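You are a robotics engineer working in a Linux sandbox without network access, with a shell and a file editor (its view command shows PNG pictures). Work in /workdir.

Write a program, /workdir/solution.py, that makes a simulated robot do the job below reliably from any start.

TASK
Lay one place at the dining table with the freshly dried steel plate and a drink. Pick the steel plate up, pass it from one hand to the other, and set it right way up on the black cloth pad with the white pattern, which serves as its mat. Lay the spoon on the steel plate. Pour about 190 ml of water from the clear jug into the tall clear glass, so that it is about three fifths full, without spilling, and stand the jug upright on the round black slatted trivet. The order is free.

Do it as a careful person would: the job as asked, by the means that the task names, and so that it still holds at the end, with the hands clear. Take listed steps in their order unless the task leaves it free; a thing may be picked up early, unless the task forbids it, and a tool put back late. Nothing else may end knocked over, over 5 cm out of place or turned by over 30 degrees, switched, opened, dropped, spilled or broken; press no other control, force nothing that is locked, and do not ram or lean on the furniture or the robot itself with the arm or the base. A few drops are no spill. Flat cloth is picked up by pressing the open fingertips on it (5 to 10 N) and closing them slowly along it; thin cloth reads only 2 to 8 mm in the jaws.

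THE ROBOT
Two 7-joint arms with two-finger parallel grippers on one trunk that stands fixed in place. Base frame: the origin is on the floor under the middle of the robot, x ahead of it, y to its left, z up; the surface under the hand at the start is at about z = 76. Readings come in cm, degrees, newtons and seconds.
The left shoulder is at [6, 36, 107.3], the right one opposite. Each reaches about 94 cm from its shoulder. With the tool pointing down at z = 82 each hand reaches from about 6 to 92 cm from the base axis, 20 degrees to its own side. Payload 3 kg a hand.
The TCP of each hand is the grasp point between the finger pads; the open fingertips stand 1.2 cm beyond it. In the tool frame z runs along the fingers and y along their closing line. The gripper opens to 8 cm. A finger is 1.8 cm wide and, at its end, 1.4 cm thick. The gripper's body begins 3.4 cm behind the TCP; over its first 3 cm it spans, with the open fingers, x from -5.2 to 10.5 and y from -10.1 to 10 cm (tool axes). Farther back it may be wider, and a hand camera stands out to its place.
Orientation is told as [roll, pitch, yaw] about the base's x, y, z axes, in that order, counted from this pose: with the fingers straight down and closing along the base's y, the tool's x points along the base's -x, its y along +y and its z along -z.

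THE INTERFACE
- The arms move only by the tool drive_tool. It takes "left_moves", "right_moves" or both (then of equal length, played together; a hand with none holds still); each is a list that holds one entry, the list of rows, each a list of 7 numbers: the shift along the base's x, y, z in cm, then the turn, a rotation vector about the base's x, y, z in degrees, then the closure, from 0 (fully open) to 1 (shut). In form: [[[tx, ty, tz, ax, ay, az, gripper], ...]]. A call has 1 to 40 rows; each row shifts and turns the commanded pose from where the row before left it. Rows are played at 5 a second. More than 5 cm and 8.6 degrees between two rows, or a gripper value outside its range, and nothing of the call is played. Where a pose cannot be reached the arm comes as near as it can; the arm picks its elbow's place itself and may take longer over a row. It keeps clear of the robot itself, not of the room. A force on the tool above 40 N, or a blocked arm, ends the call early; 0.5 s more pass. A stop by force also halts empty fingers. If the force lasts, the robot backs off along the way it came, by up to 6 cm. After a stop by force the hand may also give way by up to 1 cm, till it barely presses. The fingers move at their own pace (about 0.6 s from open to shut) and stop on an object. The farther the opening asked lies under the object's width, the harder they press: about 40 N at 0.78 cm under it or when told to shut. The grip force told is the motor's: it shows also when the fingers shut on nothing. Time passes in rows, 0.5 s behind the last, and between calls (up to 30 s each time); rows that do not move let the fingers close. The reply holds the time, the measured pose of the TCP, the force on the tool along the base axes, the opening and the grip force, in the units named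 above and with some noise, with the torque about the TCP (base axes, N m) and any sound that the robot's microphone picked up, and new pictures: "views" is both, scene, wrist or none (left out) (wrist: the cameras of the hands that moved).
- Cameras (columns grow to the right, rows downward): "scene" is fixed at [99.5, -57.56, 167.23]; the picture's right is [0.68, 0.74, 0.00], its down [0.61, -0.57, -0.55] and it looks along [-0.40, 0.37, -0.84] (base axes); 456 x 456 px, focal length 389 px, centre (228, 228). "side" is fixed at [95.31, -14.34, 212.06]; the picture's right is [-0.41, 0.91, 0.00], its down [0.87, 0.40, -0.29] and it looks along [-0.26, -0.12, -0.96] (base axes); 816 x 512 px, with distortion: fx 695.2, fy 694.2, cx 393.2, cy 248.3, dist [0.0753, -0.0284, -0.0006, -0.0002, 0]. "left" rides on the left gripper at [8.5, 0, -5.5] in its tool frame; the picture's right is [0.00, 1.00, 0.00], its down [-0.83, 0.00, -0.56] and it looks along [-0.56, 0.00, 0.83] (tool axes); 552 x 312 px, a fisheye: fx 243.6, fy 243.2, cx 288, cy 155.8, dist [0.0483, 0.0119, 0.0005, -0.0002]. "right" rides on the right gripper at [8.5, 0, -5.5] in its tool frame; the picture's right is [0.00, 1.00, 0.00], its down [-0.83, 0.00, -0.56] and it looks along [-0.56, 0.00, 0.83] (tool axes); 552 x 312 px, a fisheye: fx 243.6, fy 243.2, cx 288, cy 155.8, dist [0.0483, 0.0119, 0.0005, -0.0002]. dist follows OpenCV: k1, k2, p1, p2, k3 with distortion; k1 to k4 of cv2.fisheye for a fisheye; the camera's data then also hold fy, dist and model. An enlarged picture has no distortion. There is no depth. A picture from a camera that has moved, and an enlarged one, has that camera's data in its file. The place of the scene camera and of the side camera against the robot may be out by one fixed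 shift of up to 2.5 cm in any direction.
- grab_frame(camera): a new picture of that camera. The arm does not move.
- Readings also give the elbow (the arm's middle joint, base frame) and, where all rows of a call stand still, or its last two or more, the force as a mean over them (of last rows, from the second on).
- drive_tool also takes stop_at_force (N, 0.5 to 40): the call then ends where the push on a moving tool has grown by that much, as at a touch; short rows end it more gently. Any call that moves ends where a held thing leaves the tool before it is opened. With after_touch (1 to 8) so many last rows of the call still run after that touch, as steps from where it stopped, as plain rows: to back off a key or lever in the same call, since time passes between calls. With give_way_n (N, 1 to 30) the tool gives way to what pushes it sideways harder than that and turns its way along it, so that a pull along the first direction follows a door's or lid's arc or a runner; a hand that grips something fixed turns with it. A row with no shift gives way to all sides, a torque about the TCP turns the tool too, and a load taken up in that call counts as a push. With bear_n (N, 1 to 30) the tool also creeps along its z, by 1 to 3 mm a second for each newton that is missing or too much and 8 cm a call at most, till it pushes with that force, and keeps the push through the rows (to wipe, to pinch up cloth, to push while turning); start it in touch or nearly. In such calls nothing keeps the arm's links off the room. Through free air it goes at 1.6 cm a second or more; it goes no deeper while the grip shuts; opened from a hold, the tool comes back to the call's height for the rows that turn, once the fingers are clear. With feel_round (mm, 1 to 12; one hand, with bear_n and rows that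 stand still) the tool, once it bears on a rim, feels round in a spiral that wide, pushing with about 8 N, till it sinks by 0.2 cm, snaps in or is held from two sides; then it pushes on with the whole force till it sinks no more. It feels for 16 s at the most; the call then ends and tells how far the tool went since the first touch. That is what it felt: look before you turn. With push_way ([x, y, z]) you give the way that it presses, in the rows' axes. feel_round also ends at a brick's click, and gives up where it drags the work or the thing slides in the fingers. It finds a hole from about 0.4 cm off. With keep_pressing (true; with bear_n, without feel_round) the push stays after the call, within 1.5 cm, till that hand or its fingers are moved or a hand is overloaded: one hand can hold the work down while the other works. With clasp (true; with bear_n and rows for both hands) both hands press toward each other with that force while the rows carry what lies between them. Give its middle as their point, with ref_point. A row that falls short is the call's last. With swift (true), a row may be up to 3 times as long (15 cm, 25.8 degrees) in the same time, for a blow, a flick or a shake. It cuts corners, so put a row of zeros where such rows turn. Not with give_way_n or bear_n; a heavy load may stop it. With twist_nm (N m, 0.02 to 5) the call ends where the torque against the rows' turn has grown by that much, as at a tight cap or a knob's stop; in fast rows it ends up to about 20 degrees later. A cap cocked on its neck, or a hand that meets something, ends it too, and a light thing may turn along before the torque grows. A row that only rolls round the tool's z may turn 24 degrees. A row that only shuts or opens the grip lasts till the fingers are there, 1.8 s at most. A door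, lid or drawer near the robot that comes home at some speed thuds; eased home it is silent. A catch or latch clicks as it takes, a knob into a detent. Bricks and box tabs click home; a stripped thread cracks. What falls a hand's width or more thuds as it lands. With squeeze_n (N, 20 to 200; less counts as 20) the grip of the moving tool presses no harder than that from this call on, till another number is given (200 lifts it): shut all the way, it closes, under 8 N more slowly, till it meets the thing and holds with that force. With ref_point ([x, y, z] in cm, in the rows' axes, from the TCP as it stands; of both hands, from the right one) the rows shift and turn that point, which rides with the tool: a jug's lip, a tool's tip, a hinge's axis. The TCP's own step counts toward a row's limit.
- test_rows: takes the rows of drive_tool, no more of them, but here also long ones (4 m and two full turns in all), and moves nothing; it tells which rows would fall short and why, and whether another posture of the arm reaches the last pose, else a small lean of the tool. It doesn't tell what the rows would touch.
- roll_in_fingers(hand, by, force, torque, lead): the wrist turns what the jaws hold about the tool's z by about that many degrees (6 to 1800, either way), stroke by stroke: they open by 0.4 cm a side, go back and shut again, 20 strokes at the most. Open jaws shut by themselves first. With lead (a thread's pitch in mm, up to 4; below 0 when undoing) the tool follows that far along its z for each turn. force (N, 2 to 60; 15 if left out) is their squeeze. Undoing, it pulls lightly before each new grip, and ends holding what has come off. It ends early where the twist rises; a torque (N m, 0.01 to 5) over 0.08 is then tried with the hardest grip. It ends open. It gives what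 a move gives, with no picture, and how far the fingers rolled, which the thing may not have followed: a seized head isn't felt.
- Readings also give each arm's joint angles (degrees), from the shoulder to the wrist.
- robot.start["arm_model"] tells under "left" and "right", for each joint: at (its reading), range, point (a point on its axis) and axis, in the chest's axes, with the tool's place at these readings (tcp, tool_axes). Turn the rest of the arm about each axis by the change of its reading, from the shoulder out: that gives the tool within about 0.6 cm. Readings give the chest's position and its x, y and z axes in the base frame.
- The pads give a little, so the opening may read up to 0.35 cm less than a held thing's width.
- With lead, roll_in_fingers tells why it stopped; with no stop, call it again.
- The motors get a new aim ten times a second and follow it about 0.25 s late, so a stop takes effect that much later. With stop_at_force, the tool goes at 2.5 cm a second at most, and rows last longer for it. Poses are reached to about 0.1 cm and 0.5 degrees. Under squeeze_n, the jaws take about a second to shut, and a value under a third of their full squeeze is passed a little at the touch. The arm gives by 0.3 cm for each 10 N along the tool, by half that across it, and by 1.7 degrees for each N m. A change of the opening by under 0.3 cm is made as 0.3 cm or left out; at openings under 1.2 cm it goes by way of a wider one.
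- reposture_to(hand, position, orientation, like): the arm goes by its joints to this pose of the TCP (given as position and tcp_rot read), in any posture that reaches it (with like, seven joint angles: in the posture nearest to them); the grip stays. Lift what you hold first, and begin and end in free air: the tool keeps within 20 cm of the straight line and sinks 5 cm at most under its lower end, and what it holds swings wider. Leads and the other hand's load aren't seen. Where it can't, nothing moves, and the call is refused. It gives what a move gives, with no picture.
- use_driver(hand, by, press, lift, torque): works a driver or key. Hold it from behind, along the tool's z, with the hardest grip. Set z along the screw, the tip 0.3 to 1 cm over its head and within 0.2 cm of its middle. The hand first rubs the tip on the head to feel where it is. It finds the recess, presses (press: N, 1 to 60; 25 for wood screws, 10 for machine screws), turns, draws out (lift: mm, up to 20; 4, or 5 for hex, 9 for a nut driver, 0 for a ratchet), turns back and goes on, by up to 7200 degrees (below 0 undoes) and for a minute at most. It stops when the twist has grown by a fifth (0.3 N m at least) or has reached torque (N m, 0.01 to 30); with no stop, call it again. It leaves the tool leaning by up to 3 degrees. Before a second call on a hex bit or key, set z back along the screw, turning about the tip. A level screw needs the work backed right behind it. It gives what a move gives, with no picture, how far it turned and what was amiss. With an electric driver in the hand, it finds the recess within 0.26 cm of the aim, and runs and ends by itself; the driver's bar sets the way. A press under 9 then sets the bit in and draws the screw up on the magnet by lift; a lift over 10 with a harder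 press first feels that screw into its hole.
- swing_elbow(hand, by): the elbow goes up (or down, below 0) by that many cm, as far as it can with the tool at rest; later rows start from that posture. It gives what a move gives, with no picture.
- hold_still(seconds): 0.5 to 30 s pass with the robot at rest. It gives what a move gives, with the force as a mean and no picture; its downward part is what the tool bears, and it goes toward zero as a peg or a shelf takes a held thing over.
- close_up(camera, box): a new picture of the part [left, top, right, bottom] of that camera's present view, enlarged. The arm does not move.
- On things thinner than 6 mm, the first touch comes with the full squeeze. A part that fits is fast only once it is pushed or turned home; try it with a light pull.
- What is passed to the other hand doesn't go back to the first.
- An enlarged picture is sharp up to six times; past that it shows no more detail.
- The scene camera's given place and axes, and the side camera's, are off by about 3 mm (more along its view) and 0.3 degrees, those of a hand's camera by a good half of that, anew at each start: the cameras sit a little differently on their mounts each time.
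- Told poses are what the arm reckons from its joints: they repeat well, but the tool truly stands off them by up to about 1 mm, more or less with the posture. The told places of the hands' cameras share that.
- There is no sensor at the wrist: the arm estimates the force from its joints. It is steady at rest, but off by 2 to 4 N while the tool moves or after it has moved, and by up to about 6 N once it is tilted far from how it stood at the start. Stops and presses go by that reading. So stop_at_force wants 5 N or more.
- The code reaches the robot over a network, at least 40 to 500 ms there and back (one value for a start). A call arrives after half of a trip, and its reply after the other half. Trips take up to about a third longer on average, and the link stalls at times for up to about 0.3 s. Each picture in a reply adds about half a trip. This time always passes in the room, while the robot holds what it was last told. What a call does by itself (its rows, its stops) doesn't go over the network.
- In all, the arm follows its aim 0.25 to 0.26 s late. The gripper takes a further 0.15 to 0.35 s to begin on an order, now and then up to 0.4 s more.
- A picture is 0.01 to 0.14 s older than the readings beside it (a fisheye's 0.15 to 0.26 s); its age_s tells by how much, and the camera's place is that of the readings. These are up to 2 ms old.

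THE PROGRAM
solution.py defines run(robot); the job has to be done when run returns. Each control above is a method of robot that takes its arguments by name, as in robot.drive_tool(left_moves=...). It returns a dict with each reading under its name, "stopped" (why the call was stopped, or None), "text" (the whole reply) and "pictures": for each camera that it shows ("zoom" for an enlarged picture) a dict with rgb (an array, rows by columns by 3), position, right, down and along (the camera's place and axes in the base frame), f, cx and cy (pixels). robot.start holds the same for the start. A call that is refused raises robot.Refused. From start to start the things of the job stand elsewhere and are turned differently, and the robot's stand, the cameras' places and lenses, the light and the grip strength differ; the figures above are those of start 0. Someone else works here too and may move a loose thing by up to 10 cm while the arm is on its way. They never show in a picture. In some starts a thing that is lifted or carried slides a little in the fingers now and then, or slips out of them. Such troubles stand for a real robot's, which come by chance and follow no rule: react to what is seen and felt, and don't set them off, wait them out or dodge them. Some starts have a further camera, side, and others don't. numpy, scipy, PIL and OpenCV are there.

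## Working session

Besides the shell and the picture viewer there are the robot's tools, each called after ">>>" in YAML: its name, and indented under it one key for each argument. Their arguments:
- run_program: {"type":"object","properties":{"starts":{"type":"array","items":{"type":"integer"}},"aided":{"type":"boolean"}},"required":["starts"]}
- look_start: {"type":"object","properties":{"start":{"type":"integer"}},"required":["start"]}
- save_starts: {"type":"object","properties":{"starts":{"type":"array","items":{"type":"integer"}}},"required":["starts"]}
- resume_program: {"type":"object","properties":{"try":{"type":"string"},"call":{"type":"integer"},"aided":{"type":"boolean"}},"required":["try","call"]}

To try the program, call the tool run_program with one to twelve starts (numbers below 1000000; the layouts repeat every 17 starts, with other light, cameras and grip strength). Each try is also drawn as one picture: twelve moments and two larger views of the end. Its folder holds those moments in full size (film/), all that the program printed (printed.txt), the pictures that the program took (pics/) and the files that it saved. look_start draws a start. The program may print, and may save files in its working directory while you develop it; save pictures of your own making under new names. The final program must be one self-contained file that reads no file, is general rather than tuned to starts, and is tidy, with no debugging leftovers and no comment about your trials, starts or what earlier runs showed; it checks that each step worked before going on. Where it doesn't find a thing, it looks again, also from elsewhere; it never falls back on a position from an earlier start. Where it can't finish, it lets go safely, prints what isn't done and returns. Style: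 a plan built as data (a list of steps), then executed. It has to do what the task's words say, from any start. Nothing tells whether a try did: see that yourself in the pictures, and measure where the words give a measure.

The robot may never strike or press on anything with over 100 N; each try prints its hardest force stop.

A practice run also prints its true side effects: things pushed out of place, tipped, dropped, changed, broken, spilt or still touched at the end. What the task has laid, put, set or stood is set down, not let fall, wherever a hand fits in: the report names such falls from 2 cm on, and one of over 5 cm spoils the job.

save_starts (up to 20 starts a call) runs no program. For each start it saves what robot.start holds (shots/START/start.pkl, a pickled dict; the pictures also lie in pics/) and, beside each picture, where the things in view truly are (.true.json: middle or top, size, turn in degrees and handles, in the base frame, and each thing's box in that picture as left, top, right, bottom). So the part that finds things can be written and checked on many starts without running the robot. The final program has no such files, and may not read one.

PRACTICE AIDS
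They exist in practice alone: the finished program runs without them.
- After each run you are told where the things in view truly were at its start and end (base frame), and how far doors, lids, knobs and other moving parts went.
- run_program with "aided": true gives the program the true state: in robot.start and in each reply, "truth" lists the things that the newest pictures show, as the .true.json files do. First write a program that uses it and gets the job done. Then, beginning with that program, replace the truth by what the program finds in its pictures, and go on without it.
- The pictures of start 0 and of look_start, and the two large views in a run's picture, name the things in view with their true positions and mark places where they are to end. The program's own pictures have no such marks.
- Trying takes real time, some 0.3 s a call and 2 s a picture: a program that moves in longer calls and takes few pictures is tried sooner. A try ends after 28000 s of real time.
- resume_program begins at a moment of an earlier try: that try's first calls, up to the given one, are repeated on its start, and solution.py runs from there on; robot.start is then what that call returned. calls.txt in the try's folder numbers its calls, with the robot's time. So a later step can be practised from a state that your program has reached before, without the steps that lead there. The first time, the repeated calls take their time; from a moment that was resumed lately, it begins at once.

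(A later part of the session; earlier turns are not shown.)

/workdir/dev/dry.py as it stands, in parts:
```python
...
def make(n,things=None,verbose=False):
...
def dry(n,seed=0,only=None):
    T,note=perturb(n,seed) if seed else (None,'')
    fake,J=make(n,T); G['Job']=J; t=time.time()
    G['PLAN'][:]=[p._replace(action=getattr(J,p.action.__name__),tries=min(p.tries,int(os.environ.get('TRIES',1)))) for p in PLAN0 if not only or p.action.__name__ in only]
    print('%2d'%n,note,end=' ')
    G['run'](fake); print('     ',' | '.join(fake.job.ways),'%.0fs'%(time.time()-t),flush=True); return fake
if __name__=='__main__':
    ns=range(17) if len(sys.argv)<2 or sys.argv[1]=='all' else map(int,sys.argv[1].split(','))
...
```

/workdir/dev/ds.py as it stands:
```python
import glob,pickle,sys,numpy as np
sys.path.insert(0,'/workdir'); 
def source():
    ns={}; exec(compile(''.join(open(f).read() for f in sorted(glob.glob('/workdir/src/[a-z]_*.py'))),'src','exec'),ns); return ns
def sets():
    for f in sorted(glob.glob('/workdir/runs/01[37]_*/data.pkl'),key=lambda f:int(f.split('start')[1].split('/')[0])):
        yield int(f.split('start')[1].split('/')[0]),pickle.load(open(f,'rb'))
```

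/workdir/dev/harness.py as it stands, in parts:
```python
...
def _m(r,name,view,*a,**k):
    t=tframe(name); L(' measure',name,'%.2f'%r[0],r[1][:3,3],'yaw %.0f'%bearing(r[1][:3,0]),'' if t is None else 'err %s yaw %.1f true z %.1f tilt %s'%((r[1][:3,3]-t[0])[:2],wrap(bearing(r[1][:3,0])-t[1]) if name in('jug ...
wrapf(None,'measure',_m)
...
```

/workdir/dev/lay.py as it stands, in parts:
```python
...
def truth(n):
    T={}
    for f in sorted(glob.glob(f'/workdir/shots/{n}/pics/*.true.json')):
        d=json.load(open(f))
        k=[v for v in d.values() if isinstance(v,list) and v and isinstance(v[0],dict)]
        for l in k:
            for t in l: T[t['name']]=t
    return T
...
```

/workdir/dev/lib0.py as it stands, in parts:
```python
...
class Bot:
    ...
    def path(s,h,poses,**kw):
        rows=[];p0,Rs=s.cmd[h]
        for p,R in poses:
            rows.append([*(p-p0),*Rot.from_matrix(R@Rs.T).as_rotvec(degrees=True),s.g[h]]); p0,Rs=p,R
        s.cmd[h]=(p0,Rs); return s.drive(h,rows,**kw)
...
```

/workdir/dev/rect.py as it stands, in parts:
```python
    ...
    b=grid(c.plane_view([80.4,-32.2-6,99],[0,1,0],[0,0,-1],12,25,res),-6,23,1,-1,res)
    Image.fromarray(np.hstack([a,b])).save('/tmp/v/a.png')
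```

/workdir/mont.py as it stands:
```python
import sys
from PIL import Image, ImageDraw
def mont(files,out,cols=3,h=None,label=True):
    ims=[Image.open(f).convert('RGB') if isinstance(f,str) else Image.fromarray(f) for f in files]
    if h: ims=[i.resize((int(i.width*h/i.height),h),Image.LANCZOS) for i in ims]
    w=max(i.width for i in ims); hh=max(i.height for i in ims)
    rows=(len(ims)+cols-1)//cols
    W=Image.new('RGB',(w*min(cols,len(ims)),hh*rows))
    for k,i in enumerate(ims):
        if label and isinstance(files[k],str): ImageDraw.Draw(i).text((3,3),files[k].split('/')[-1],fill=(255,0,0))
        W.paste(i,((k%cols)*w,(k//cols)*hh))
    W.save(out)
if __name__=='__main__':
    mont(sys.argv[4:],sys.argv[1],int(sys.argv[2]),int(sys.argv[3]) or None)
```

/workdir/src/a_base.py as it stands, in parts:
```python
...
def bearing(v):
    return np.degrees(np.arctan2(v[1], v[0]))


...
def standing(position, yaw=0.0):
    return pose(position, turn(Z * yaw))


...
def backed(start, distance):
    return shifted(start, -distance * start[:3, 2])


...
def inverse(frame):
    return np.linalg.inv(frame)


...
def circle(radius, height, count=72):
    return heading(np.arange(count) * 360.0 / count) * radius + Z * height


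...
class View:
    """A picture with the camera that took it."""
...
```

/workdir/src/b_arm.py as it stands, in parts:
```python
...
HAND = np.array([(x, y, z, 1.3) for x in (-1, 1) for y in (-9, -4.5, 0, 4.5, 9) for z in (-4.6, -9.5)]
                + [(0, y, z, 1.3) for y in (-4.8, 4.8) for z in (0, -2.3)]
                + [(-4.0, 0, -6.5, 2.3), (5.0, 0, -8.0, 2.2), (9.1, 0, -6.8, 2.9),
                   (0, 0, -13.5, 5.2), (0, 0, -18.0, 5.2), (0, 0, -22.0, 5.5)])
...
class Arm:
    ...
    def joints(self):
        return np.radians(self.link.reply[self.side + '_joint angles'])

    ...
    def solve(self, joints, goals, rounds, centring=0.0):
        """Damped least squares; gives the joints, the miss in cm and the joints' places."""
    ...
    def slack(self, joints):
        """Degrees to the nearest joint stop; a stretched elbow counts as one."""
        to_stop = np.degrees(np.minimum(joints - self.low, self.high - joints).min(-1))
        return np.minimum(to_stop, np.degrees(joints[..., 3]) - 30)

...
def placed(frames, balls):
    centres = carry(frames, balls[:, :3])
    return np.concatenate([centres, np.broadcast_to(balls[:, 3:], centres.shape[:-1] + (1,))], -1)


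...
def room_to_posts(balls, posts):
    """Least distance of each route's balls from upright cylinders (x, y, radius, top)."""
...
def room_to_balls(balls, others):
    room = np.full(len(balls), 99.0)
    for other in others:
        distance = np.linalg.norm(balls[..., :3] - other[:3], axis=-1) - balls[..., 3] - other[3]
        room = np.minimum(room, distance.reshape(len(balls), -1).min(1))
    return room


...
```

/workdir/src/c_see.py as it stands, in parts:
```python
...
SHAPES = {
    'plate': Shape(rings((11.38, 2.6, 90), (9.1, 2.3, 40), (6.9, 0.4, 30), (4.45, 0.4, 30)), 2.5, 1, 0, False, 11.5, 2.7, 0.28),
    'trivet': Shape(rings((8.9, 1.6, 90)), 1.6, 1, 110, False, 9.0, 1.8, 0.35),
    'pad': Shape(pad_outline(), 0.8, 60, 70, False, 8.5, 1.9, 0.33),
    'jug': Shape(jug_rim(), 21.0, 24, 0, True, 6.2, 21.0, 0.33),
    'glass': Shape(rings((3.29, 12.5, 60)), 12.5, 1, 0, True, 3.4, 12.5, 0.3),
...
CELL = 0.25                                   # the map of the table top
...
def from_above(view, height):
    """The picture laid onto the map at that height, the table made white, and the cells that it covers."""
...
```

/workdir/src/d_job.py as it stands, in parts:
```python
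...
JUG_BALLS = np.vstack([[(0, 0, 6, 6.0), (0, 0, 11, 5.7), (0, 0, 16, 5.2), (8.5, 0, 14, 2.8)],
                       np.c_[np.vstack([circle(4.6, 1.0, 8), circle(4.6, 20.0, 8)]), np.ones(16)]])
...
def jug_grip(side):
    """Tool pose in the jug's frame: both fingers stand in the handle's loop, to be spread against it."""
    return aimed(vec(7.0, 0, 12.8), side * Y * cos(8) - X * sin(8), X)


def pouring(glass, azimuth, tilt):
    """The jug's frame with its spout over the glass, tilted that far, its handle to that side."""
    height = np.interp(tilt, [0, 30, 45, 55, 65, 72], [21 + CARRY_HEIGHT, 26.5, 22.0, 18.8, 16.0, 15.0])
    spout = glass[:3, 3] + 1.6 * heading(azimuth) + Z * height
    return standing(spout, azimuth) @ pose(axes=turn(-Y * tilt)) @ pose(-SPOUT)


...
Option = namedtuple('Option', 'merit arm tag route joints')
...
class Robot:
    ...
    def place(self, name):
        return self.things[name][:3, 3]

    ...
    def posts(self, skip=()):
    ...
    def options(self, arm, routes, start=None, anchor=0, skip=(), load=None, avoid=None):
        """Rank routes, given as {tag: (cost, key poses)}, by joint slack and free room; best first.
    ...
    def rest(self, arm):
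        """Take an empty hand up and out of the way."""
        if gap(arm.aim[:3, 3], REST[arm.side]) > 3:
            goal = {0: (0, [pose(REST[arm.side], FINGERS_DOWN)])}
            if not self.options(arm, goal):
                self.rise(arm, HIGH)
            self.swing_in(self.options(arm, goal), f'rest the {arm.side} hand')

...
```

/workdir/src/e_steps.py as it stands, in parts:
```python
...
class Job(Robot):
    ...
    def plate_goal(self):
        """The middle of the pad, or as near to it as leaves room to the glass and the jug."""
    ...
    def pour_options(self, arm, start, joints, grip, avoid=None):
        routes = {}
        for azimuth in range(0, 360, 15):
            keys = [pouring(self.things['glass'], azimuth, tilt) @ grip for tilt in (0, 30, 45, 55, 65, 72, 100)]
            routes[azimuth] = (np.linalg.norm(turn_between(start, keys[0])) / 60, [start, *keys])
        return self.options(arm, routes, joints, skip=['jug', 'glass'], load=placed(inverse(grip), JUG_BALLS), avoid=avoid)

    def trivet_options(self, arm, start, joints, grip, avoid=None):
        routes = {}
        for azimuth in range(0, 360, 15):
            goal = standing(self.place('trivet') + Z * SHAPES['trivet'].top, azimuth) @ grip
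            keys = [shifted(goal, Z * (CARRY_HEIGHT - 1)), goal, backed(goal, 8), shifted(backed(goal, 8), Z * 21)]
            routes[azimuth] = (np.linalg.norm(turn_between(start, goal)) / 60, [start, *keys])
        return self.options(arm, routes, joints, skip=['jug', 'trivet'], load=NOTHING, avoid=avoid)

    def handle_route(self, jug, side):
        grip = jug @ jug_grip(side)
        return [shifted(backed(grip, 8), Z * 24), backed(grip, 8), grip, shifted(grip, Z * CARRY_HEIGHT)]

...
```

```bash
cd /workdir && python - <<'EOF'
p='dev/ds.py'; s=open(p).read()
s=s.replace("""    ns={}; exec(compile(''.join(open(f).read() for f in sorted(glob.glob('/workdir/src/[a-z]_*.py'))),'src','exec'),ns); return ns""",
"""    src=''.join(open(f).read() for f in sorted(glob.glob('/workdir/src/[a-z]_*.py')))
    src=src.replace("        return [Option(merit[i]","        DBG.append(dict(locals())) if DBG is not None and len(DBG) else 0\\n        return [Option(merit[i]")
    open('/tmp/src_all.py','w').write(src)
    ns={'DBG':[]}; exec(compile(src,'/tmp/src_all.py','exec'),ns); return ns""")
open(p,'w').write(s)
EOF
cat >> dev/dry.py <<'EOF'
def explain(d,top=6):
    s=d['self']; sl,room=d['slack'],d['room']; arm=d['arm']
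    for i in np.argsort(-(np.minimum(sl,12)/4+np.minimum(room,2)))[:top]:
        h=d['hand'][i:i+1]; ps=s.posts(d['skip']); r=[room_to_posts(h,[p])[0] for p in ps] or [99]; k=int(np.argmin(r)); q=d['at_keys'][i]
        bi=np.argmin([room_to_posts(h[:,:,b:b+1],ps[k:k+1])[0] for b in range(h.shape[2])]); pi=np.argmin([room_to_posts(h[:,b:b+1],ps[k:k+1])[0] for b in range(h.shape[1])])
        print('  ',arm.side,d['tags'][d['numbers'][i]],'slack %.0f room %.1f'%(sl[i],room[i]),'hand %.1f'%r[k],np.round(ps[k]),'ball',d['body'][bi],'at %d/%d'%(pi,h.shape[1]),'other %.1f'%room_to_balls(h,d['avoid'])[0],'keyslack',arm.slack(q).round(),np.degrees(q[np.argmin(arm.slack(q))]).round())
def at(n,facts=(),things=None):
    fake,J=make(n,things); j=J(fake); j.rest(j.arms['left']); j.rest(j.arms['right']); j.things['plate']=standing(j.plate_goal()); return j
EOF
python - <<'EOF'
s=open('/workdir/dev/dry.py').read()
i=s.index("if __name__"); k=s.index("def explain")
open('/workdir/dev/dry.py','w').write(s[:i]+s[k:]+s[i:k])
EOF
cat > /tmp/t1.py <<'EOF'
import sys; sys.path.insert(0,'/workdir/dev'); from dry import *
for n in map(int,sys.argv[1].split(',')):
    j=at(n); DBG[:]=[0]; print(n,{k:np.r_[v[:2,3],bearing(v[:3,0])].round() for k,v in j.things.items()})
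    jug=j.things['jug']
    for arm in j.arms.values():
        DBG[:]=[0]
        picks=j.options(arm,{side:(0,j.handle_route(jug,side)) for side in (1,-1)},anchor=2,skip=['jug'])
        print(' pick',arm.side,len(picks))
        if len(DBG)>1: explain(DBG[-1],4)
        for pick in picks[:2]:
            grip=jug_grip(pick.tag); po=j.pour_options(arm,pick.route[-1],pick.joints[-1],grip); print('  pour',pick.tag,len(po)); explain(DBG[-1],3)
            for p in po[:1]:
                st=j.trivet_options(arm,p.route[1],p.joints[1],grip); print('  stand',len(st)); explain(DBG[-1],3)
EOF
python /tmp/t1.py 0,1 | cut -c1-260
```

```text
0 {'plate': array([ 48., -18.,   0.]), 'trivet': array([  89.,  -17., -178.]), 'pad': array([ 48., -18.,   0.]), 'jug': array([ 78., -50., -90.]), 'glass': array([  80.,  -32., -107.]), 'spoon': array([ 70.,  -2., -90.])}
 pick right 1
   right 1 slack 14 room 5.1 hand 12.5 [ 92. -48.   3.  84.] ball [0.  4.8 0.  1.3] at 11/18 other 76.7 keyslack [14. 32. 35. 26.] [-96.  30.  79. 117. 129.  30. 105.]
  pour 1 1
   right 285 slack 11 room 1.6 hand 1.6 [ 92. -48.   3.  84.] ball [-9.7 11.8  4.6  1. ] at 30/39 other 61.6 keyslack [26. 11. 35. 49. 48. 42. 37. 17.] [-59.  53.  62.  92. 111.  25. 108.]
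   right 270 slack -16 room 5.0 hand 5.0 [ 92. -48.   3.  84.] ball [-9.7 11.8  4.6  1. ] at 28/39 other 57.8 keyslack [ 26.  16.  17.  14.  10.   6.   2. -16.] [-26.  24.  25. 105. 180.  29. -20.]
   right 300 slack -17 room 0.3 hand 0.3 [ 92. -48.   3.  84.] ball [-11.5  11.8   1.6   1. ] at 31/39 other 63.9 keyslack [ 26. -17.   7.  23.  35.  41.  41.  43.] [-50.  57.  54.  81.  81.  35. 136.]
  stand 0
   right 285 slack 13 room -3.1 hand -3.1 [ 80. -32.   3.  88.] ball [  0.    0.  -13.5   5.2] at 28/39 other 55.3 keyslack [11. 22. 27. 23. 15.] [-59.  53.  62.  92. 111.  25. 108.]
   right 300 slack -4 room -3.9 hand -3.9 [ 80. -32.   3.  88.] ball [-1.   9.  -9.5  1.3] at 30/39 other 60.1 keyslack [11. -4.  6. 16. -2.] [-28.  62.  57.  69.  95.  20. 123.]
   right 270 slack -19 room -0.8 hand -0.8 [ 80. -32.   3.  88.] ball [ 9.1  0.  -6.8  2.9] at 28/39 other 47.3 keyslack [ 11. -14.  -4.  -5. -19.] [-43.  31.  57. 104. 183.  34.  61.]
 pick left 0
1 {'plate': array([48., -8.,  0.]), 'trivet': array([ 92.,  -8., 151.]), 'pad': array([48., -8.,  0.]), 'jug': array([ 78., -40., -90.]), 'glass': array([ 68., -23.,  15.]), 'spoon': array([ 70.,   8., -90.])}
 pick right 1
   right 1 slack 14 room 3.3 hand 13.6 [ 92. -36.   3.  84.] ball [0.  4.8 0.  1.3] at 11/18 other 66.9 keyslack [14. 26. 24. 15.] [-96.  36.  88. 121. 150.  26.  80.]
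  pour 1 1
   right 300 slack 11 room 7.7 hand 7.7 [ 92. -36.   3.  84.] ball [-6.3 11.8  5.5  1. ] at 31/39 other 51.1 keyslack [15. 11. 37. 41. 42. 43. 44. 26.] [-73.  56.  78. 113. 100.  23. 108.]
   right 285 slack -1 room 10.6 hand 10.6 [ 92. -36.   3.  84.] ball [-6.3 11.8  5.5  1. ] at 0/39 other 49.0 keyslack [15. 28. 30. 27. 23. 19. 15. -1.] [-52.  11.  56. 128. 165.  35.  -8.]
   right 315 slack -14 room 3.9 hand 3.9 [ 92. -36.   3.  84.] ball [-9.7 11.8  4.6  1. ] at 33/39 other 52.2 keyslack [ 15. -14.  11.  26.  38.  38.  37.  21.] [-63.  55.  69. 104.  73.  36. 133.]
  stand 0
   right 285 slack 1 room -3.4 hand -3.4 [ 68. -23.   3.  88.] ball [  0.    0.  -22.    5.5] at 30/39 other 48.7 keyslack [11. 18. 17. 17.  1.] [-33.  52.  62.  80. 163.  17.  62.]
   right 300 slack -16 room -2.6 hand 0.3 [ 92. -24.   3.  84.] ball [ 1.   9.  -9.5  1.3] at 28/39 other 55.6 keyslack [ 11. -16.  -9.  18.   3.] [-10.  71.  56.  47.  82.  14. 135.]
   right 270 slack -29 room -3.0 hand -3.0 [ 68. -23.   3.  88.] ball [  0.    0.  -22.    5.5] at 29/39 other 40.7 keyslack [ 11. -24. -10. -12. -29.] [-30.  41.  55.  93. 193.  35.  46.]
 pick left 0
```

```bash
cd /workdir && cat > /tmp/t2.py <<'EOF'
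import sys; sys.path.insert(0,'/workdir/dev'); from dry import *
r=np.random.default_rng(0)
def best(arm,goals,K=24):
    seeds=arm.low+(arm.high-arm.low)*r.uniform(.1,.9,(K*len(goals),7))
    q,miss,pts=arm.solve(seeds,np.repeat(goals,K,0),45,.5)
    s=np.where((miss<.2)&(pts[:,3,2]>100),arm.slack(q),-9).reshape(-1,K); return s.max(1)
for n in range(17):
    j=at(n)
    if n==0:
        for a in j.arms.values(): print(np.degrees(a.low).round(),np.degrees(a.high).round(), a.points.round(1).tolist(), a.tool[:3,3])
    print(n,' '.join('%s(%.0f,%.0f)'%(k,*v[:2,3]) for k,v in j.things.items() if k in('jug','glass','trivet','pad')),'yaw %.0f'%bearing(j.things['jug'][:3,0]))
    az=np.arange(0,360,15)
    for arm in j.arms.values():
      for side in (1,-1):
        g=jug_grip(side); rt=np.array(j.handle_route(j.things['jug'],side))
        pk=best(arm,rt[1:3]).min(); pr=room_to_posts(placed(rt[None],HAND),j.posts(['jug']))[0]
        T=np.array([standing(j.place('trivet')+Z*1.8,a)@g for a in az]); s=best(arm,T)
        rm=room_to_posts(placed(np.array([[t,backed(t,4),backed(t,7)] for t in T]),HAND),j.posts(['jug','trivet']))
        P=np.array([[pouring(j.things['glass'],a,t)@g for t in (0,50,72,95)] for a in az]); sp=best(arm,P[:,[0,3]].reshape(-1,4,4),16).reshape(-1,2).min(1)
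        rp=room_to_posts(placed(P,np.vstack([HAND,placed(inverse(g),JUG_BALLS)])),j.posts(['jug','glass']))
        f=lambda s,rm:''.join('.' if a<4 else 'x' if b<.6 else str(int(min(9,a/4))) for a,b in zip(s,rm))
        print('   ',arm.side[0],'%2d'%side,'pick %3.0f/%4.1f'%(pk,min(pr,9)),'pour',f(sp,rp),'stand',f(s,rm))
EOF
OMP_NUM_THREADS=1 python /tmp/t2.py
```

```text
[-110.  -99. -164.    6. -164.  -33. -209.] [110.  99. 164. 174. 164. 179. 119.] [[6.0, -36.0, 107.3], [6.0, -36.0, 107.3], [-6.5, -35.4, 136.3], [1.0, -36.1, 139.6], [40.2, -39.2, 140.4], [40.2, -39.2, 140.4], [48.9, -39.8, 129.7]] [ 48.9 -39.9 119.7]
[-110.  -99. -164.    6. -164.  -33. -209.] [ 32.  99. 164. 174. 164. 179. 119.] [[6.0, 36.0, 107.3], [6.0, 36.0, 107.3], [3.9, 37.3, 138.8], [10.4, 32.2, 139.4], [41.4, 8.2, 140.8], [41.4, 8.2, 140.8], [48.4, 2.8, 130.0]] [ 48.4   2.9 120. ]
0 trivet(89,-17) pad(48,-18) jug(78,-50) glass(80,-32) yaw -90
    r  1 pick  34/ 9.0 pour ...........699981..3.x.. stand .............599xx.xx...
    r -1 pick  -9/-1.6 pour ...4981..59999.......... stand .....xx3.79xxx..........
    l  1 pick  -9/ 9.0 pour ........................ stand ........................
    l -1 pick  -9/-1.6 pour ........................ stand ........................
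1 trivet(92,-8) pad(48,-8) jug(78,-40) glass(68,-23) yaw -90
    r  1 pick  24/ 9.0 pour 1.........6999754...2.33 stand ..............1787.x....
    r -1 pick  -9/-3.5 pour ..69994..1568999........ stand .......3.xx75...........
    l  1 pick  -9/ 9.0 pour ..........6773..4....... stand ........................
    l -1 pick  -9/-3.5 pour ..2..15763.............. stand ........................
2 trivet(79,-11) pad(48,-13) jug(74,-36) glass(94,-14) yaw 55
    r  1 pick  -9/-3.3 pour ..............499x...... stand .............999xx.371.1
    r -1 pick  52/ 2.8 pour .......2.x992........... stand ....x994xx99997.........
    l  1 pick  -9/-3.3 pour ........................ stand ..........x78861x.......
    l -1 pick  -9/ 2.8 pour ........................ stand ...xx.13xx..............
3 trivet(69,-11) pad(38,-13) jug(68,-45) glass(53,-17) yaw -90
    r  1 pick  31/ 9.0 pour 4334.....7999841.1..31.. stand xx.........299xxxx.x75.1
    r -1 pick  -9/-1.3 pour 59999873..1.1489997..... stand ..xxx994xxxxxx99........
    l  1 pick  -9/ 9.0 pour .......579996...786..... stand .........xx999xx.xxx....
    l -1 pick  -9/-1.3 pour 324...99996............4 stand x.xxx.25xxx.............
4 trivet(75,-8) pad(38,-8) jug(69,-33) glass(52,-9) yaw 127
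    r  1 pick  -9/ 0.7 pour 4334......89997331...6.1 stand ............3xxxxx.273..
    r -1 pick  25/ 7.4 pour .3999996...32379998..... stand ....x99xxxxx999x........
    l  1 pick  -9/ 0.7 pour .......799877...59871... stand ..........xx9xxx.x1.....
    l -1 pick  -9/ 7.4 pour 314...678996...........3 stand ...xx.1xxxx.............
5 trivet(91,-19) pad(44,-18) jug(73,-50) glass(72,-20) yaw -90
    r  1 pick  32/ 9.0 pour ...........799985...2.x3 stand .............xxxxxxx....
    r -1 pick  -9/-1.2 pour ...6xx5...8.9995........ stand .....x6xxxxxx...........
    l  1 pick  -9/ 9.0 pour ..........6785..3....... stand ........................
    l -1 pick  -9/-1.2 pour ..21..3553.............. stand ........................
6 trivet(90,-26) pad(38,-23) jug(69,-43) glass(67,-29) yaw -170
    r  1 pick  52/-0.2 pour 2........29998542..3.1xx stand .............xxxx.xx....
    r -1 pick  43/ 9.0 pour .399982..3468999........ stand ....xx8xxxxxx...........
    l  1 pick  -9/-0.2 pour ..........4552.2........ stand ........................
    l -1 pick  -9/ 9.0 pour ..11.2664............... stand ........................
7 trivet(74,-16) pad(44,-18) jug(73,-50) glass(90,-24) yaw -90
    r  1 pick  22/ 9.0 pour .............8994..xx... stand x...........9999xx.482.x
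    r -1 pick  -9/-1.2 pour .....45..5998........... stand ...x9993xx999994........
    l  1 pick  -9/ 9.0 pour ........................ stand ..........x8883.xx......
    l -1 pick  -9/-1.2 pour ........................ stand ...x2.23xx..............
8 trivet(83,-18) pad(38,-18) jug(68,-40) glass(64,-26) yaw -91
    r  1 pick  23/ 9.0 pour 3........39998543..12.3x stand ............xxxxxx.xx...
    r -1 pick  -9/-2.5 pour .499993..14479996....... stand ....xxx2.xxxxx..........
    l  1 pick  -9/ 9.0 pour .........46771.14....... stand ............xxx.........
    l -1 pick  -9/-2.5 pour ..1...776............... stand ......x.................
9 trivet(79,-16) pad(48,-18) jug(78,-50) glass(86,-31) yaw -90
    r  1 pick  34/ 9.0 pour ............79992...x... stand ............6999xx14x.xx
    r -1 pick  -9/-1.6 pour ....491..7999........... stand ...x9993.x9999x.........
    l  1 pick  -9/ 9.0 pour ........................ stand ...........67661........
    l -1 pick  -9/-1.6 pour ........................ stand ...x3.22x...............
10 trivet(91,-19) pad(48,-18) jug(81,-44) glass(64,-22) yaw 180
    r  1 pick  44/-1.3 pour 3.........9999644...4.23 stand .............38xxxx4....
    r -1 pick  30/ 9.0 pour .199995...4469998....... stand .....x6xxxx97...........
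    l  1 pick  -9/-1.3 pour .........6789...3....... stand ........................
    l -1 pick  -9/ 9.0 pour .3....5975.............. stand ........................
11 trivet(86,-8) pad(44,-8) jug(73,-40) glass(65,-21) yaw -90
    r  1 pick  24/ 9.0 pour 3.........7999655...4.23 stand ..............89xx.x5...
    r -1 pick  -9/-2.6 pour ..79995...5579996....... stand .....x77.xxxxx..........
    l  1 pick  -9/ 9.0 pour .........67892..33...... stand ...........xx662........
    l -1 pick  -9/-2.6 pour .3....6875.............. stand ....xx132...............
12 trivet(74,-11) pad(44,-13) jug(73,-45) glass(66,-29) yaw -90
    r  1 pick  31/ 9.0 pour x........39998542..3.143 stand x...........7999xx.xxx.1
    r -1 pick  -9/-2.1 pour .499982..3458999........ stand ...x9994xx9xxxxx........
    l  1 pick  -9/ 9.0 pour ..........4551.2........ stand ..........x99941xxx.....
    l -1 pick  -9/-2.1 pour ..21.1564............... stand ...x3.14xx1.............
13 trivet(91,-14) pad(48,-13) jug(78,-45) glass(68,-32) yaw -90
    r  1 pick  31/ 9.0 pour .........3999755...4.142 stand ..............7994.x....
    r -1 pick  -9/-2.6 pour .49997...4569997........ stand ......55.xxx7...........
    l  1 pick  -9/ 9.0 pour ..........3422.......... stand ........................
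    l -1 pick  -9/-2.6 pour .....244................ stand ........................
14 trivet(90,-17) pad(44,-18) jug(73,-50) glass(79,-36) yaw -90
    r  1 pick  32/ 9.0 pour ...........99997...2.... stand .............x899x.x....
    r -1 pick  -9/-1.2 pour ...796...79999.......... stand .....xx4189xx...........
    l  1 pick  -9/ 9.0 pour ........................ stand ........................
    l -1 pick  -9/-1.2 pour ........................ stand ........................
15 trivet(74,-21) pad(44,-23) jug(73,-55) glass(58,-29) yaw -90
    r  1 pick  25/ 9.0 pour 332.....799985211...1.33 stand x..........699xxxxxx71.1
    r -1 pick  -9/-2.7 pour 7999983..212589996...... stand ..xx9973.xxxxx92........
    l  1 pick  -9/ 9.0 pour .........5676..25....... stand ..........x666x.x.......
    l -1 pick  -9/-2.7 pour .2...5586............... stand ...x2.23x...............
16 trivet(79,-11) pad(48,-13) jug(78,-45) glass(94,-21) yaw -90
    r  1 pick  31/ 9.0 pour ..............897.x..... stand .............999xx1361..
    r -1 pick  -9/-2.6 pour ......2..5993........... stand ....x994.x99997.........
    l  1 pick  -9/ 9.0 pour ........................ stand ..........x78861x.......
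    l -1 pick  -9/-2.6 pour ........................ stand ...xx..3xx..............
```

```bash
cd /workdir && cat > /tmp/t3.py <<'EOF'
import sys; sys.path.insert(0,'/workdir/dev'); from dry import *; from mont import mont
out=[]
for n,d in sets():
    if n not in (0,5,6,8,10,15): continue
    vs=[View(p) for t,p,_,_ in d if t.startswith('survey_')]; acc=0;c=0
    for v in vs:
        rgb,cov=from_above(v,77); acc=acc+rgb*cov[...,None]; c=c+cov
    im=np.clip(acc/np.maximum(c,1)[...,None],0,255).astype(np.uint8).copy()
    P=lambda p:(int((p[0]-15)/CELL),int((p[1]+85)/CELL))
    for p in W[n][1]: cv2.circle(im,P(p),12,(0,0,255),1)
    for k,f in W[n][2].items(): cv2.circle(im,P(f[:3,3]),int(SHAPES[k].size*4),(0,255,0),1)
    im=np.ascontiguousarray(im[::-1]); cv2.putText(im,str(n),(5,30),0,1,(255,255,0),2); out.append(im)
mont(out,'/tmp/v/a.png',3,640)
print(lay.truth(5).keys()); print({k:(v['centre'],v['size']) for k,v in lay.truth(5).items()})
EOF
OMP_NUM_THREADS=1 python /tmp/t3.py
```

```text
dict_keys(['steel plate', 'pot holder', 'spoon', 'water jug', 'tall glass', 'trivet', 'lid', 'toothpick tube', 'bag of snacks', 'bag of rolls'])Traceback (most recent call last):
  File "/tmp/t3.py", line 14, in <module>
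    print(lay.truth(5).keys()); print({k:(v['centre'],v['size']) for k,v in lay.truth(5).items()})
                                                      ~^^^^^^^^
KeyError: 'size'
```

View /tmp/v/a.png

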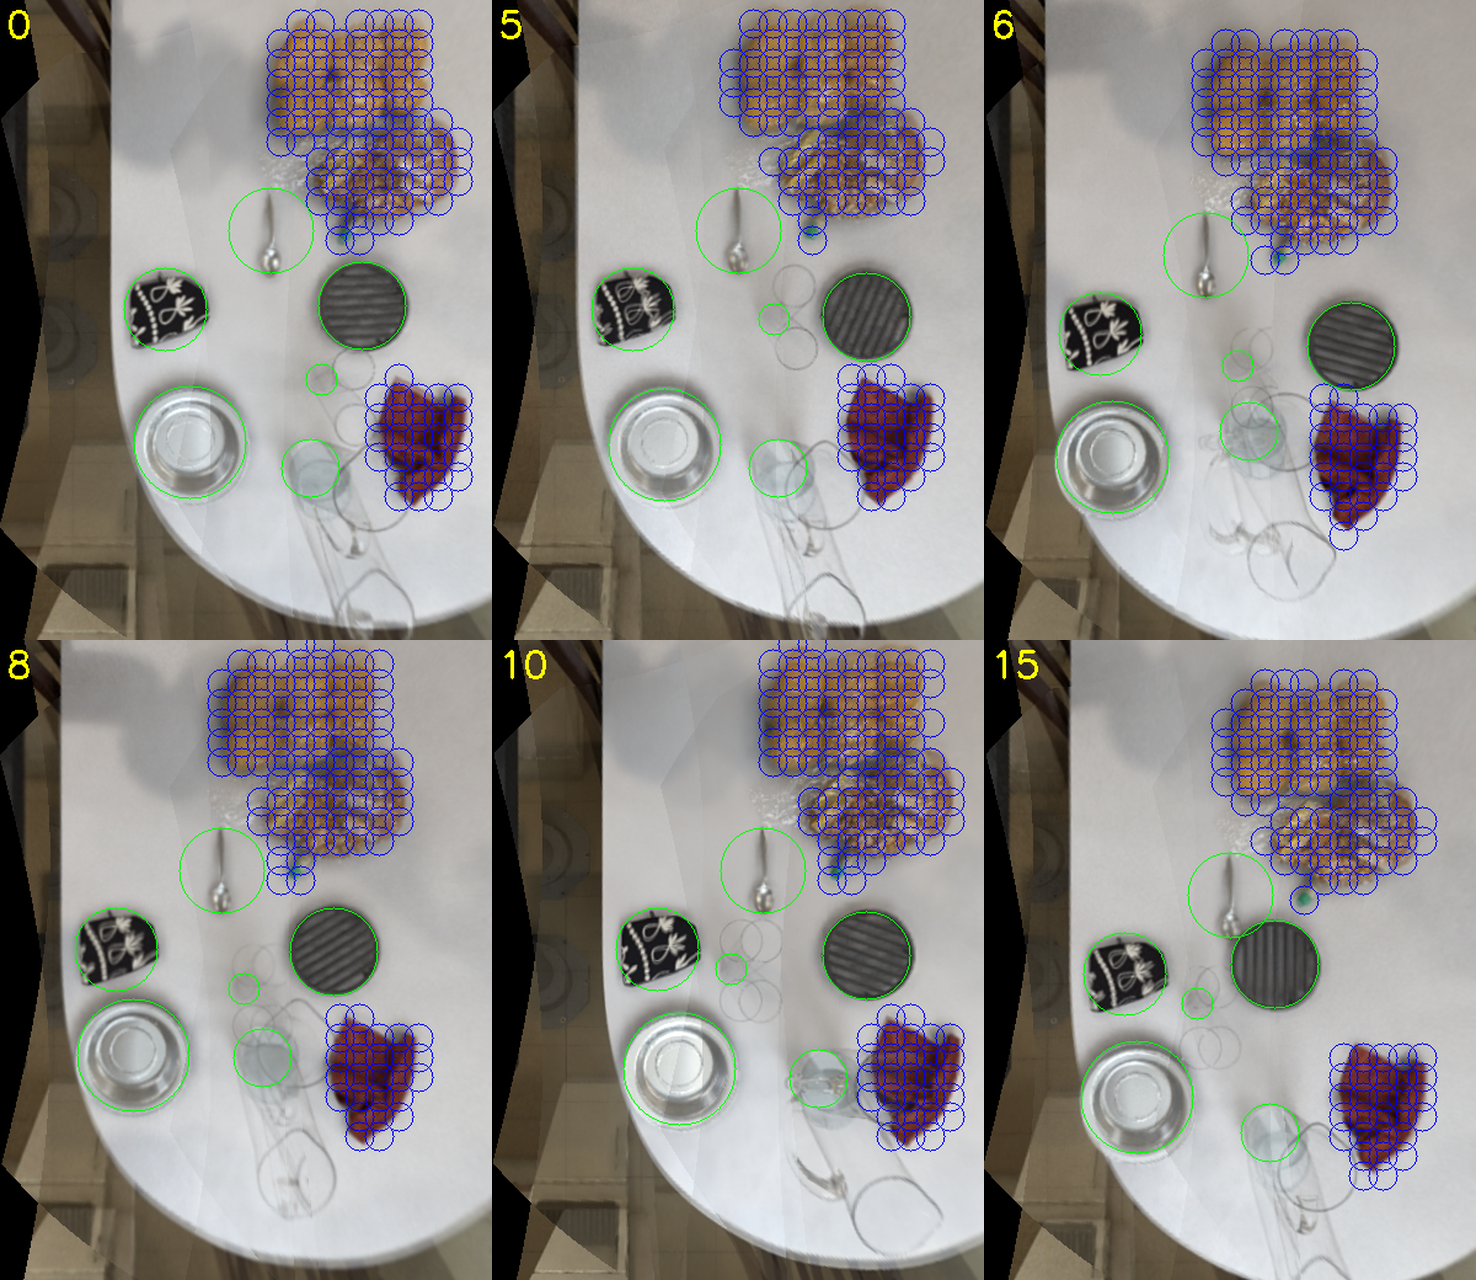

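```bash
cd /workdir && cat > /tmp/t4.py <<'EOF'
import sys; sys.path.insert(0,'/workdir/dev'); from dry import *
r=np.random.default_rng(0)
def allp(arm,goal,K=400):
    seeds=arm.low+(arm.high-arm.low)*r.uniform(.02,.98,(K,7))
    q,miss,pts=arm.solve(seeds,np.repeat(goal[None],K,0),45,1e-6)
    ok=(miss<.1)&(arm.slack(q)>2)&(np.abs(q[:,2])<2.3); q,pts=q[ok],pts[ok]; kept=[]
    for i in np.argsort(np.round(q[:,4]/1.5)*10+q[:,2]):
        if all(np.abs(q[i]-q[k]).max()>.5 for k in kept): kept.append(i)
    for i in kept: print('    ',np.degrees(q[i]).round(),'sl %.0f'%arm.slack(q[i]),'elbow',pts[i,3].round(),'wrist',pts[i,4].round())
j=at(0); arm=j.arms['right']; g=jug_grip(1)
print('pick'); allp(arm,j.things['jug']@g)
for a in (210,240,): print('stand',a); allp(arm,standing(j.place('trivet')+Z*1.8,a)@g)
for t in (0,85): print('pour 225',t); allp(arm,pouring(j.things['glass'],225,t)@g)
EOF
OMP_NUM_THREADS=1 python /tmp/t4.py
```

```text
pick
     [ 107.  -71. -118.   97.  122.   30.   77.] sl 3 elbow [ 22. -64. 114.] wrist [ 58. -62.  97.]
     [-62.  57.  46. 100. 129.  42.  88.] sl 31 elbow [ 25. -59. 120.] wrist [ 58. -60.  98.]
     [-79.  91.  78.  94. 117.  14.  62.] sl 8 elbow [ 20. -66. 105.] wrist [ 58. -64.  97.]
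     [ -5.  45. -19. 105. 151.  68. 116.] sl 3 elbow [ 33. -41. 124.] wrist [ 57. -56.  97.]
     [-32.  44.  11. 103. 141.  58. 104.] sl 15 elbow [ 30. -50. 125.] wrist [ 57. -58.  97.]
stand 210
     [  -0.   66.   39.   76. -129.   99.   37.] sl 33 elbow [ 38. -31. 114.] wrist [64. -9. 96.]
     [ -15.   84.   66.   79. -160.  111.   24.] sl 4 elbow [ 39. -37. 107.] wrist [63. -9. 94.]
     [ 61.  78. -59.  77. -45.  50.  35.] sl 21 elbow [ 28. -12. 110.] wrist [64. -9. 96.]
     [ 45.  63. -31.  75. -75.  65.  43.] sl 36 elbow [ 31. -17. 115.] wrist [65. -8. 97.]
     [ 27.  59.  -2.  74. -97.  80.  44.] sl 40 elbow [ 34. -22. 117.] wrist [65. -8. 97.]
     [ 69.  97. -79.  79.  -9.  42.  18.] sl 2 elbow [ 25. -10. 102.] wrist [ 63. -10.  93.]
stand 240
     [  24.   50.  -10.   89. -130.   55.   65.] sl 34 elbow [ 33. -25. 122.] wrist [ 65. -19.  99.]
     [  -2.   51.   22.   92. -144.   67.   54.] sl 20 elbow [ 36. -34. 121.] wrist [ 64. -20.  98.]
     [ 65.  95. -85.  85. -74.   6.  79.] sl 4 elbow [ 27. -11. 104.] wrist [ 65. -17.  99.]
     [  53.   66.  -52.   86. -108.   33.   78.] sl 33 elbow [ 30. -15. 116.] wrist [ 65. -17.  99.]
pour 225 0
     [ 108.  -46. -101.  134. -153.   85.   36.] sl 2 elbow [ 21. -56. 128.] wrist [ 49. -36. 109.]
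     [  75.   90.  -90.  111. -157.   -1. -204.] sl 5 elbow [ 22.  -8. 108.] wrist [ 58. -24. 108.]
     [  42.   15.  -40.  129. -130.   55.   68.] sl 34 elbow [ 20. -30. 136.] wrist [ 51. -33. 112.]
     [   9.   11.   -6.  129. -132.   60.   63.] sl 32 elbow [ 20. -35. 137.] wrist [ 51. -33. 112.]
     [ -44.   17.   49.  131. -137.   69.   55.] sl 27 elbow [ 20. -41. 136.] wrist [ 50. -34. 112.]
     [ -71.   42.   78.  134. -151.   84.   38.] sl 13 elbow [ 21. -55. 130.] wrist [ 49. -36. 110.]
     [  76.   64.  -86.  121. -124.   16.  103.] sl 16 elbow [ 21. -10. 120.] wrist [ 54. -29. 113.]
     [  70.   33.  -72.  126. -124.   40.   80.] sl 39 elbow [ 20. -20. 132.] wrist [ 52. -32. 113.]
     [-104.  -66.   93.  120. -125.   15.  105.] sl 6 elbow [ 21. -10. 120.] wrist [ 55. -29. 113.]
     [ 75.  95. -89. 136.  -2. -24.   7.] sl 4 elbow [ 22.  -8. 104.] wrist [ 48. -37. 105.]
     [ 73.  83. -77. 133.  33. -27. -32.] sl 6 elbow [ 23.  -8. 109.] wrist [ 49. -36. 100.]
     [-105.  -95.   92.  136.   -1.  -24.    7.] sl 4 elbow [ 22.  -8. 104.] wrist [ 48. -37. 105.]
     [-107.  -83.  102.  133.   33.  -26.  -32.] sl 3 elbow [ 23.  -8. 109.] wrist [ 49. -36. 100.]
pour 225 85
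     [ -52.   33.   65.  123. -129.   79.  -45.] sl 35 elbow [ 24. -47. 132.] wrist [ 54. -31. 112.]
     [ -64.   62.   83.  126. -149.   97.  -62.] sl 15 elbow [ 26. -58. 121.] wrist [ 53. -32. 110.]
     [  67.   97. -103.  101. -114.  -25.   32.] sl 2 elbow [ 26. -10. 106.] wrist [ 62. -24. 114.]
     [ 75.  78. -91. 123. -51.  -4. -46.] sl 21 elbow [ 22.  -8. 114.] wrist [ 54. -31. 112.]
     [ 74.  62. -86. 118. -83.   9. -24.] sl 36 elbow [ 22. -11. 122.] wrist [ 56. -29. 114.]
     [  63.   32.  -64.  118. -102.   36.  -26.] sl 47 elbow [ 22. -22. 132.] wrist [ 56. -30. 114.]
     [  38.   19.  -34.  120. -110.   50.  -31.] sl 54 elbow [ 22. -29. 135.] wrist [ 55. -30. 114.]
     [   8.   16.   -2.  120. -115.   58.  -34.] sl 49 elbow [ 23. -34. 135.] wrist [ 55. -30. 113.]
     [ -21.   18.   30.  121. -119.   65.  -37.] sl 45 elbow [ 23. -38. 135.] wrist [ 55. -30. 113.]
     [-105.  -78.   89.  123.  -50.   -4.  -46.] sl 5 elbow [ 22.  -8. 114.] wrist [ 54. -31. 112.]
     [-106.  -65.   93.  118.  -80.    7.  -25.] sl 4 elbow [ 22. -11. 120.] wrist [ 56. -30. 114.]
     [ 76.  82. -85. 128.   1.  -7. -90.] sl 17 elbow [ 21.  -7. 111.] wrist [ 52. -32. 106.]
     [  76.   84.  -80.  125.   34.   -6. -119.] sl 15 elbow [ 22.  -7. 109.] wrist [ 52. -30. 102.]
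     [-104.  -81.   92.  127.  -15.   -6.  -76.] sl 6 elbow [ 22.  -8. 112.] wrist [ 52. -32. 108.]
     [-104.  -83.   97.  127.   15.   -6. -102.] sl 6 elbow [ 21.  -7. 110.] wrist [ 52. -31. 104.]
     [  77.   97.  -82.  118.   77.    5. -152.] sl 2 elbow [ 21.  -7. 102.] wrist [ 55. -27.  98.]
     [  61.   63.  -58.  104.  100.  -31. -203.] sl 2 elbow [ 27. -13. 118.] wrist [ 60. -22.  99.]
     [-104.  -92.  100.  120.   69.    1. -147.] sl 6 elbow [ 21.  -7. 105.] wrist [ 54. -28.  99.]
     [ 66.  80. -78.  94. 158. -19. 111.] sl 6 elbow [ 26. -11. 111.] wrist [ 64. -19. 104.]
```

```bash
cd /workdir && for d in runs/00[2-8]*; do echo $d $(ls $d/pics/*.png | xargs -n1 basename | sed 's/.png//' | tr '\n' ' ' | cut -c1-420); done; grep -n "def \|drive\|reposture" runs/008_start0/solution.py | tail -30
```

```text
runs/002_start0 000_left 000_right 000_scene 000_side 001_zoom 002_zoom 003_zoom 004_zoom 005_zoom 006_zoom 007_right
runs/003_start0 000_left 000_right 000_scene 000_side 002_right 003_zoom 005_right 007_zoom 009_right 010_zoom 014_right 015_zoom 019_right 020_zoom 022_right 023_zoom 027_right 028_zoom
runs/004_start10 000_left 000_right 000_scene 000_side 001_scene 006_right 009_scene 010_right 013_scene 018_scene 023_right 026_scene 027_right 030_scene 035_scene 040_right 043_scene 044_right 047_scene 052_scene
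runs/005_start0 000_left 000_right 000_scene 000_side 005_left 006_zoom 007_left 008_zoom 011_left 012_zoom 017_left 018_zoom 019_left 020_zoom
runs/006_start0 000_left 000_right 000_scene 000_side 001_scene 006_right 009_zoom 012_right 013_scene 016_scene 017_right 018_zoom 021_scene 026_scene 029_scene 032_scene 033_zoom 037_scene 042_scene
runs/006_start17 000_left 000_right 000_scene 000_side 001_scene 006_right 009_zoom 011_right 012_scene 015_scene 016_right 017_zoom 020_scene 025_scene 028_scene 031_scene 032_zoom 036_scene 041_scene
runs/006_start34 000_left 000_right 000_scene 000_side 001_scene 006_right 009_zoom 011_right 012_scene 015_scene 016_right 017_zoom 020_scene 025_scene
runs/007_start0 000_left 000_right 000_scene 000_side 001_scene 010_scene 012_scene 014_left 018_scene 020_scene 023_scene 024_zoom 029_scene 030_zoom 035_scene 036_zoom 041_scene 042_zoom 047_scene 048_zoom 053_scene 054_zoom 059_scene 060_zoom 065_scene 066_zoom 071_scene 072_zoom 077_scene 078_zoom 080_zoom 083_zoom 092_scene 093_zoom 094_zoom 095_zoom
runs/008_start0 000_left 000_right 000_scene 000_side 006_scene 007_right 009_scene 010_right 012_scene 013_right 016_scene 017_right 018_zoom 020_scene 024_scene 025_right 027_left 030_left 032_scene 035_scene 039_scene 041_scene 043_scene 046_scene
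4:def scoop(C,d,beta,a,w,flip,off=0,ins=.6):
9:def run(robot):
11:    def plate(h):
14:    def wpath(h,keys,n):
18:        b.cmd[h]=(p0,Rs); b.g[h]=g; b.drive(h,rows)
```

```bash
cd /workdir && python mont.py /tmp/v/a.png 3 520 runs/005_start0/pics/006_zoom.png runs/005_start0/pics/008_zoom.png runs/005_start0/pics/012_zoom.png runs/007_start0/pics/024_zoom.png runs/007_start0/pics/066_zoom.png runs/006_start0/pics/018_zoom.png
```

```text
(no output)
```

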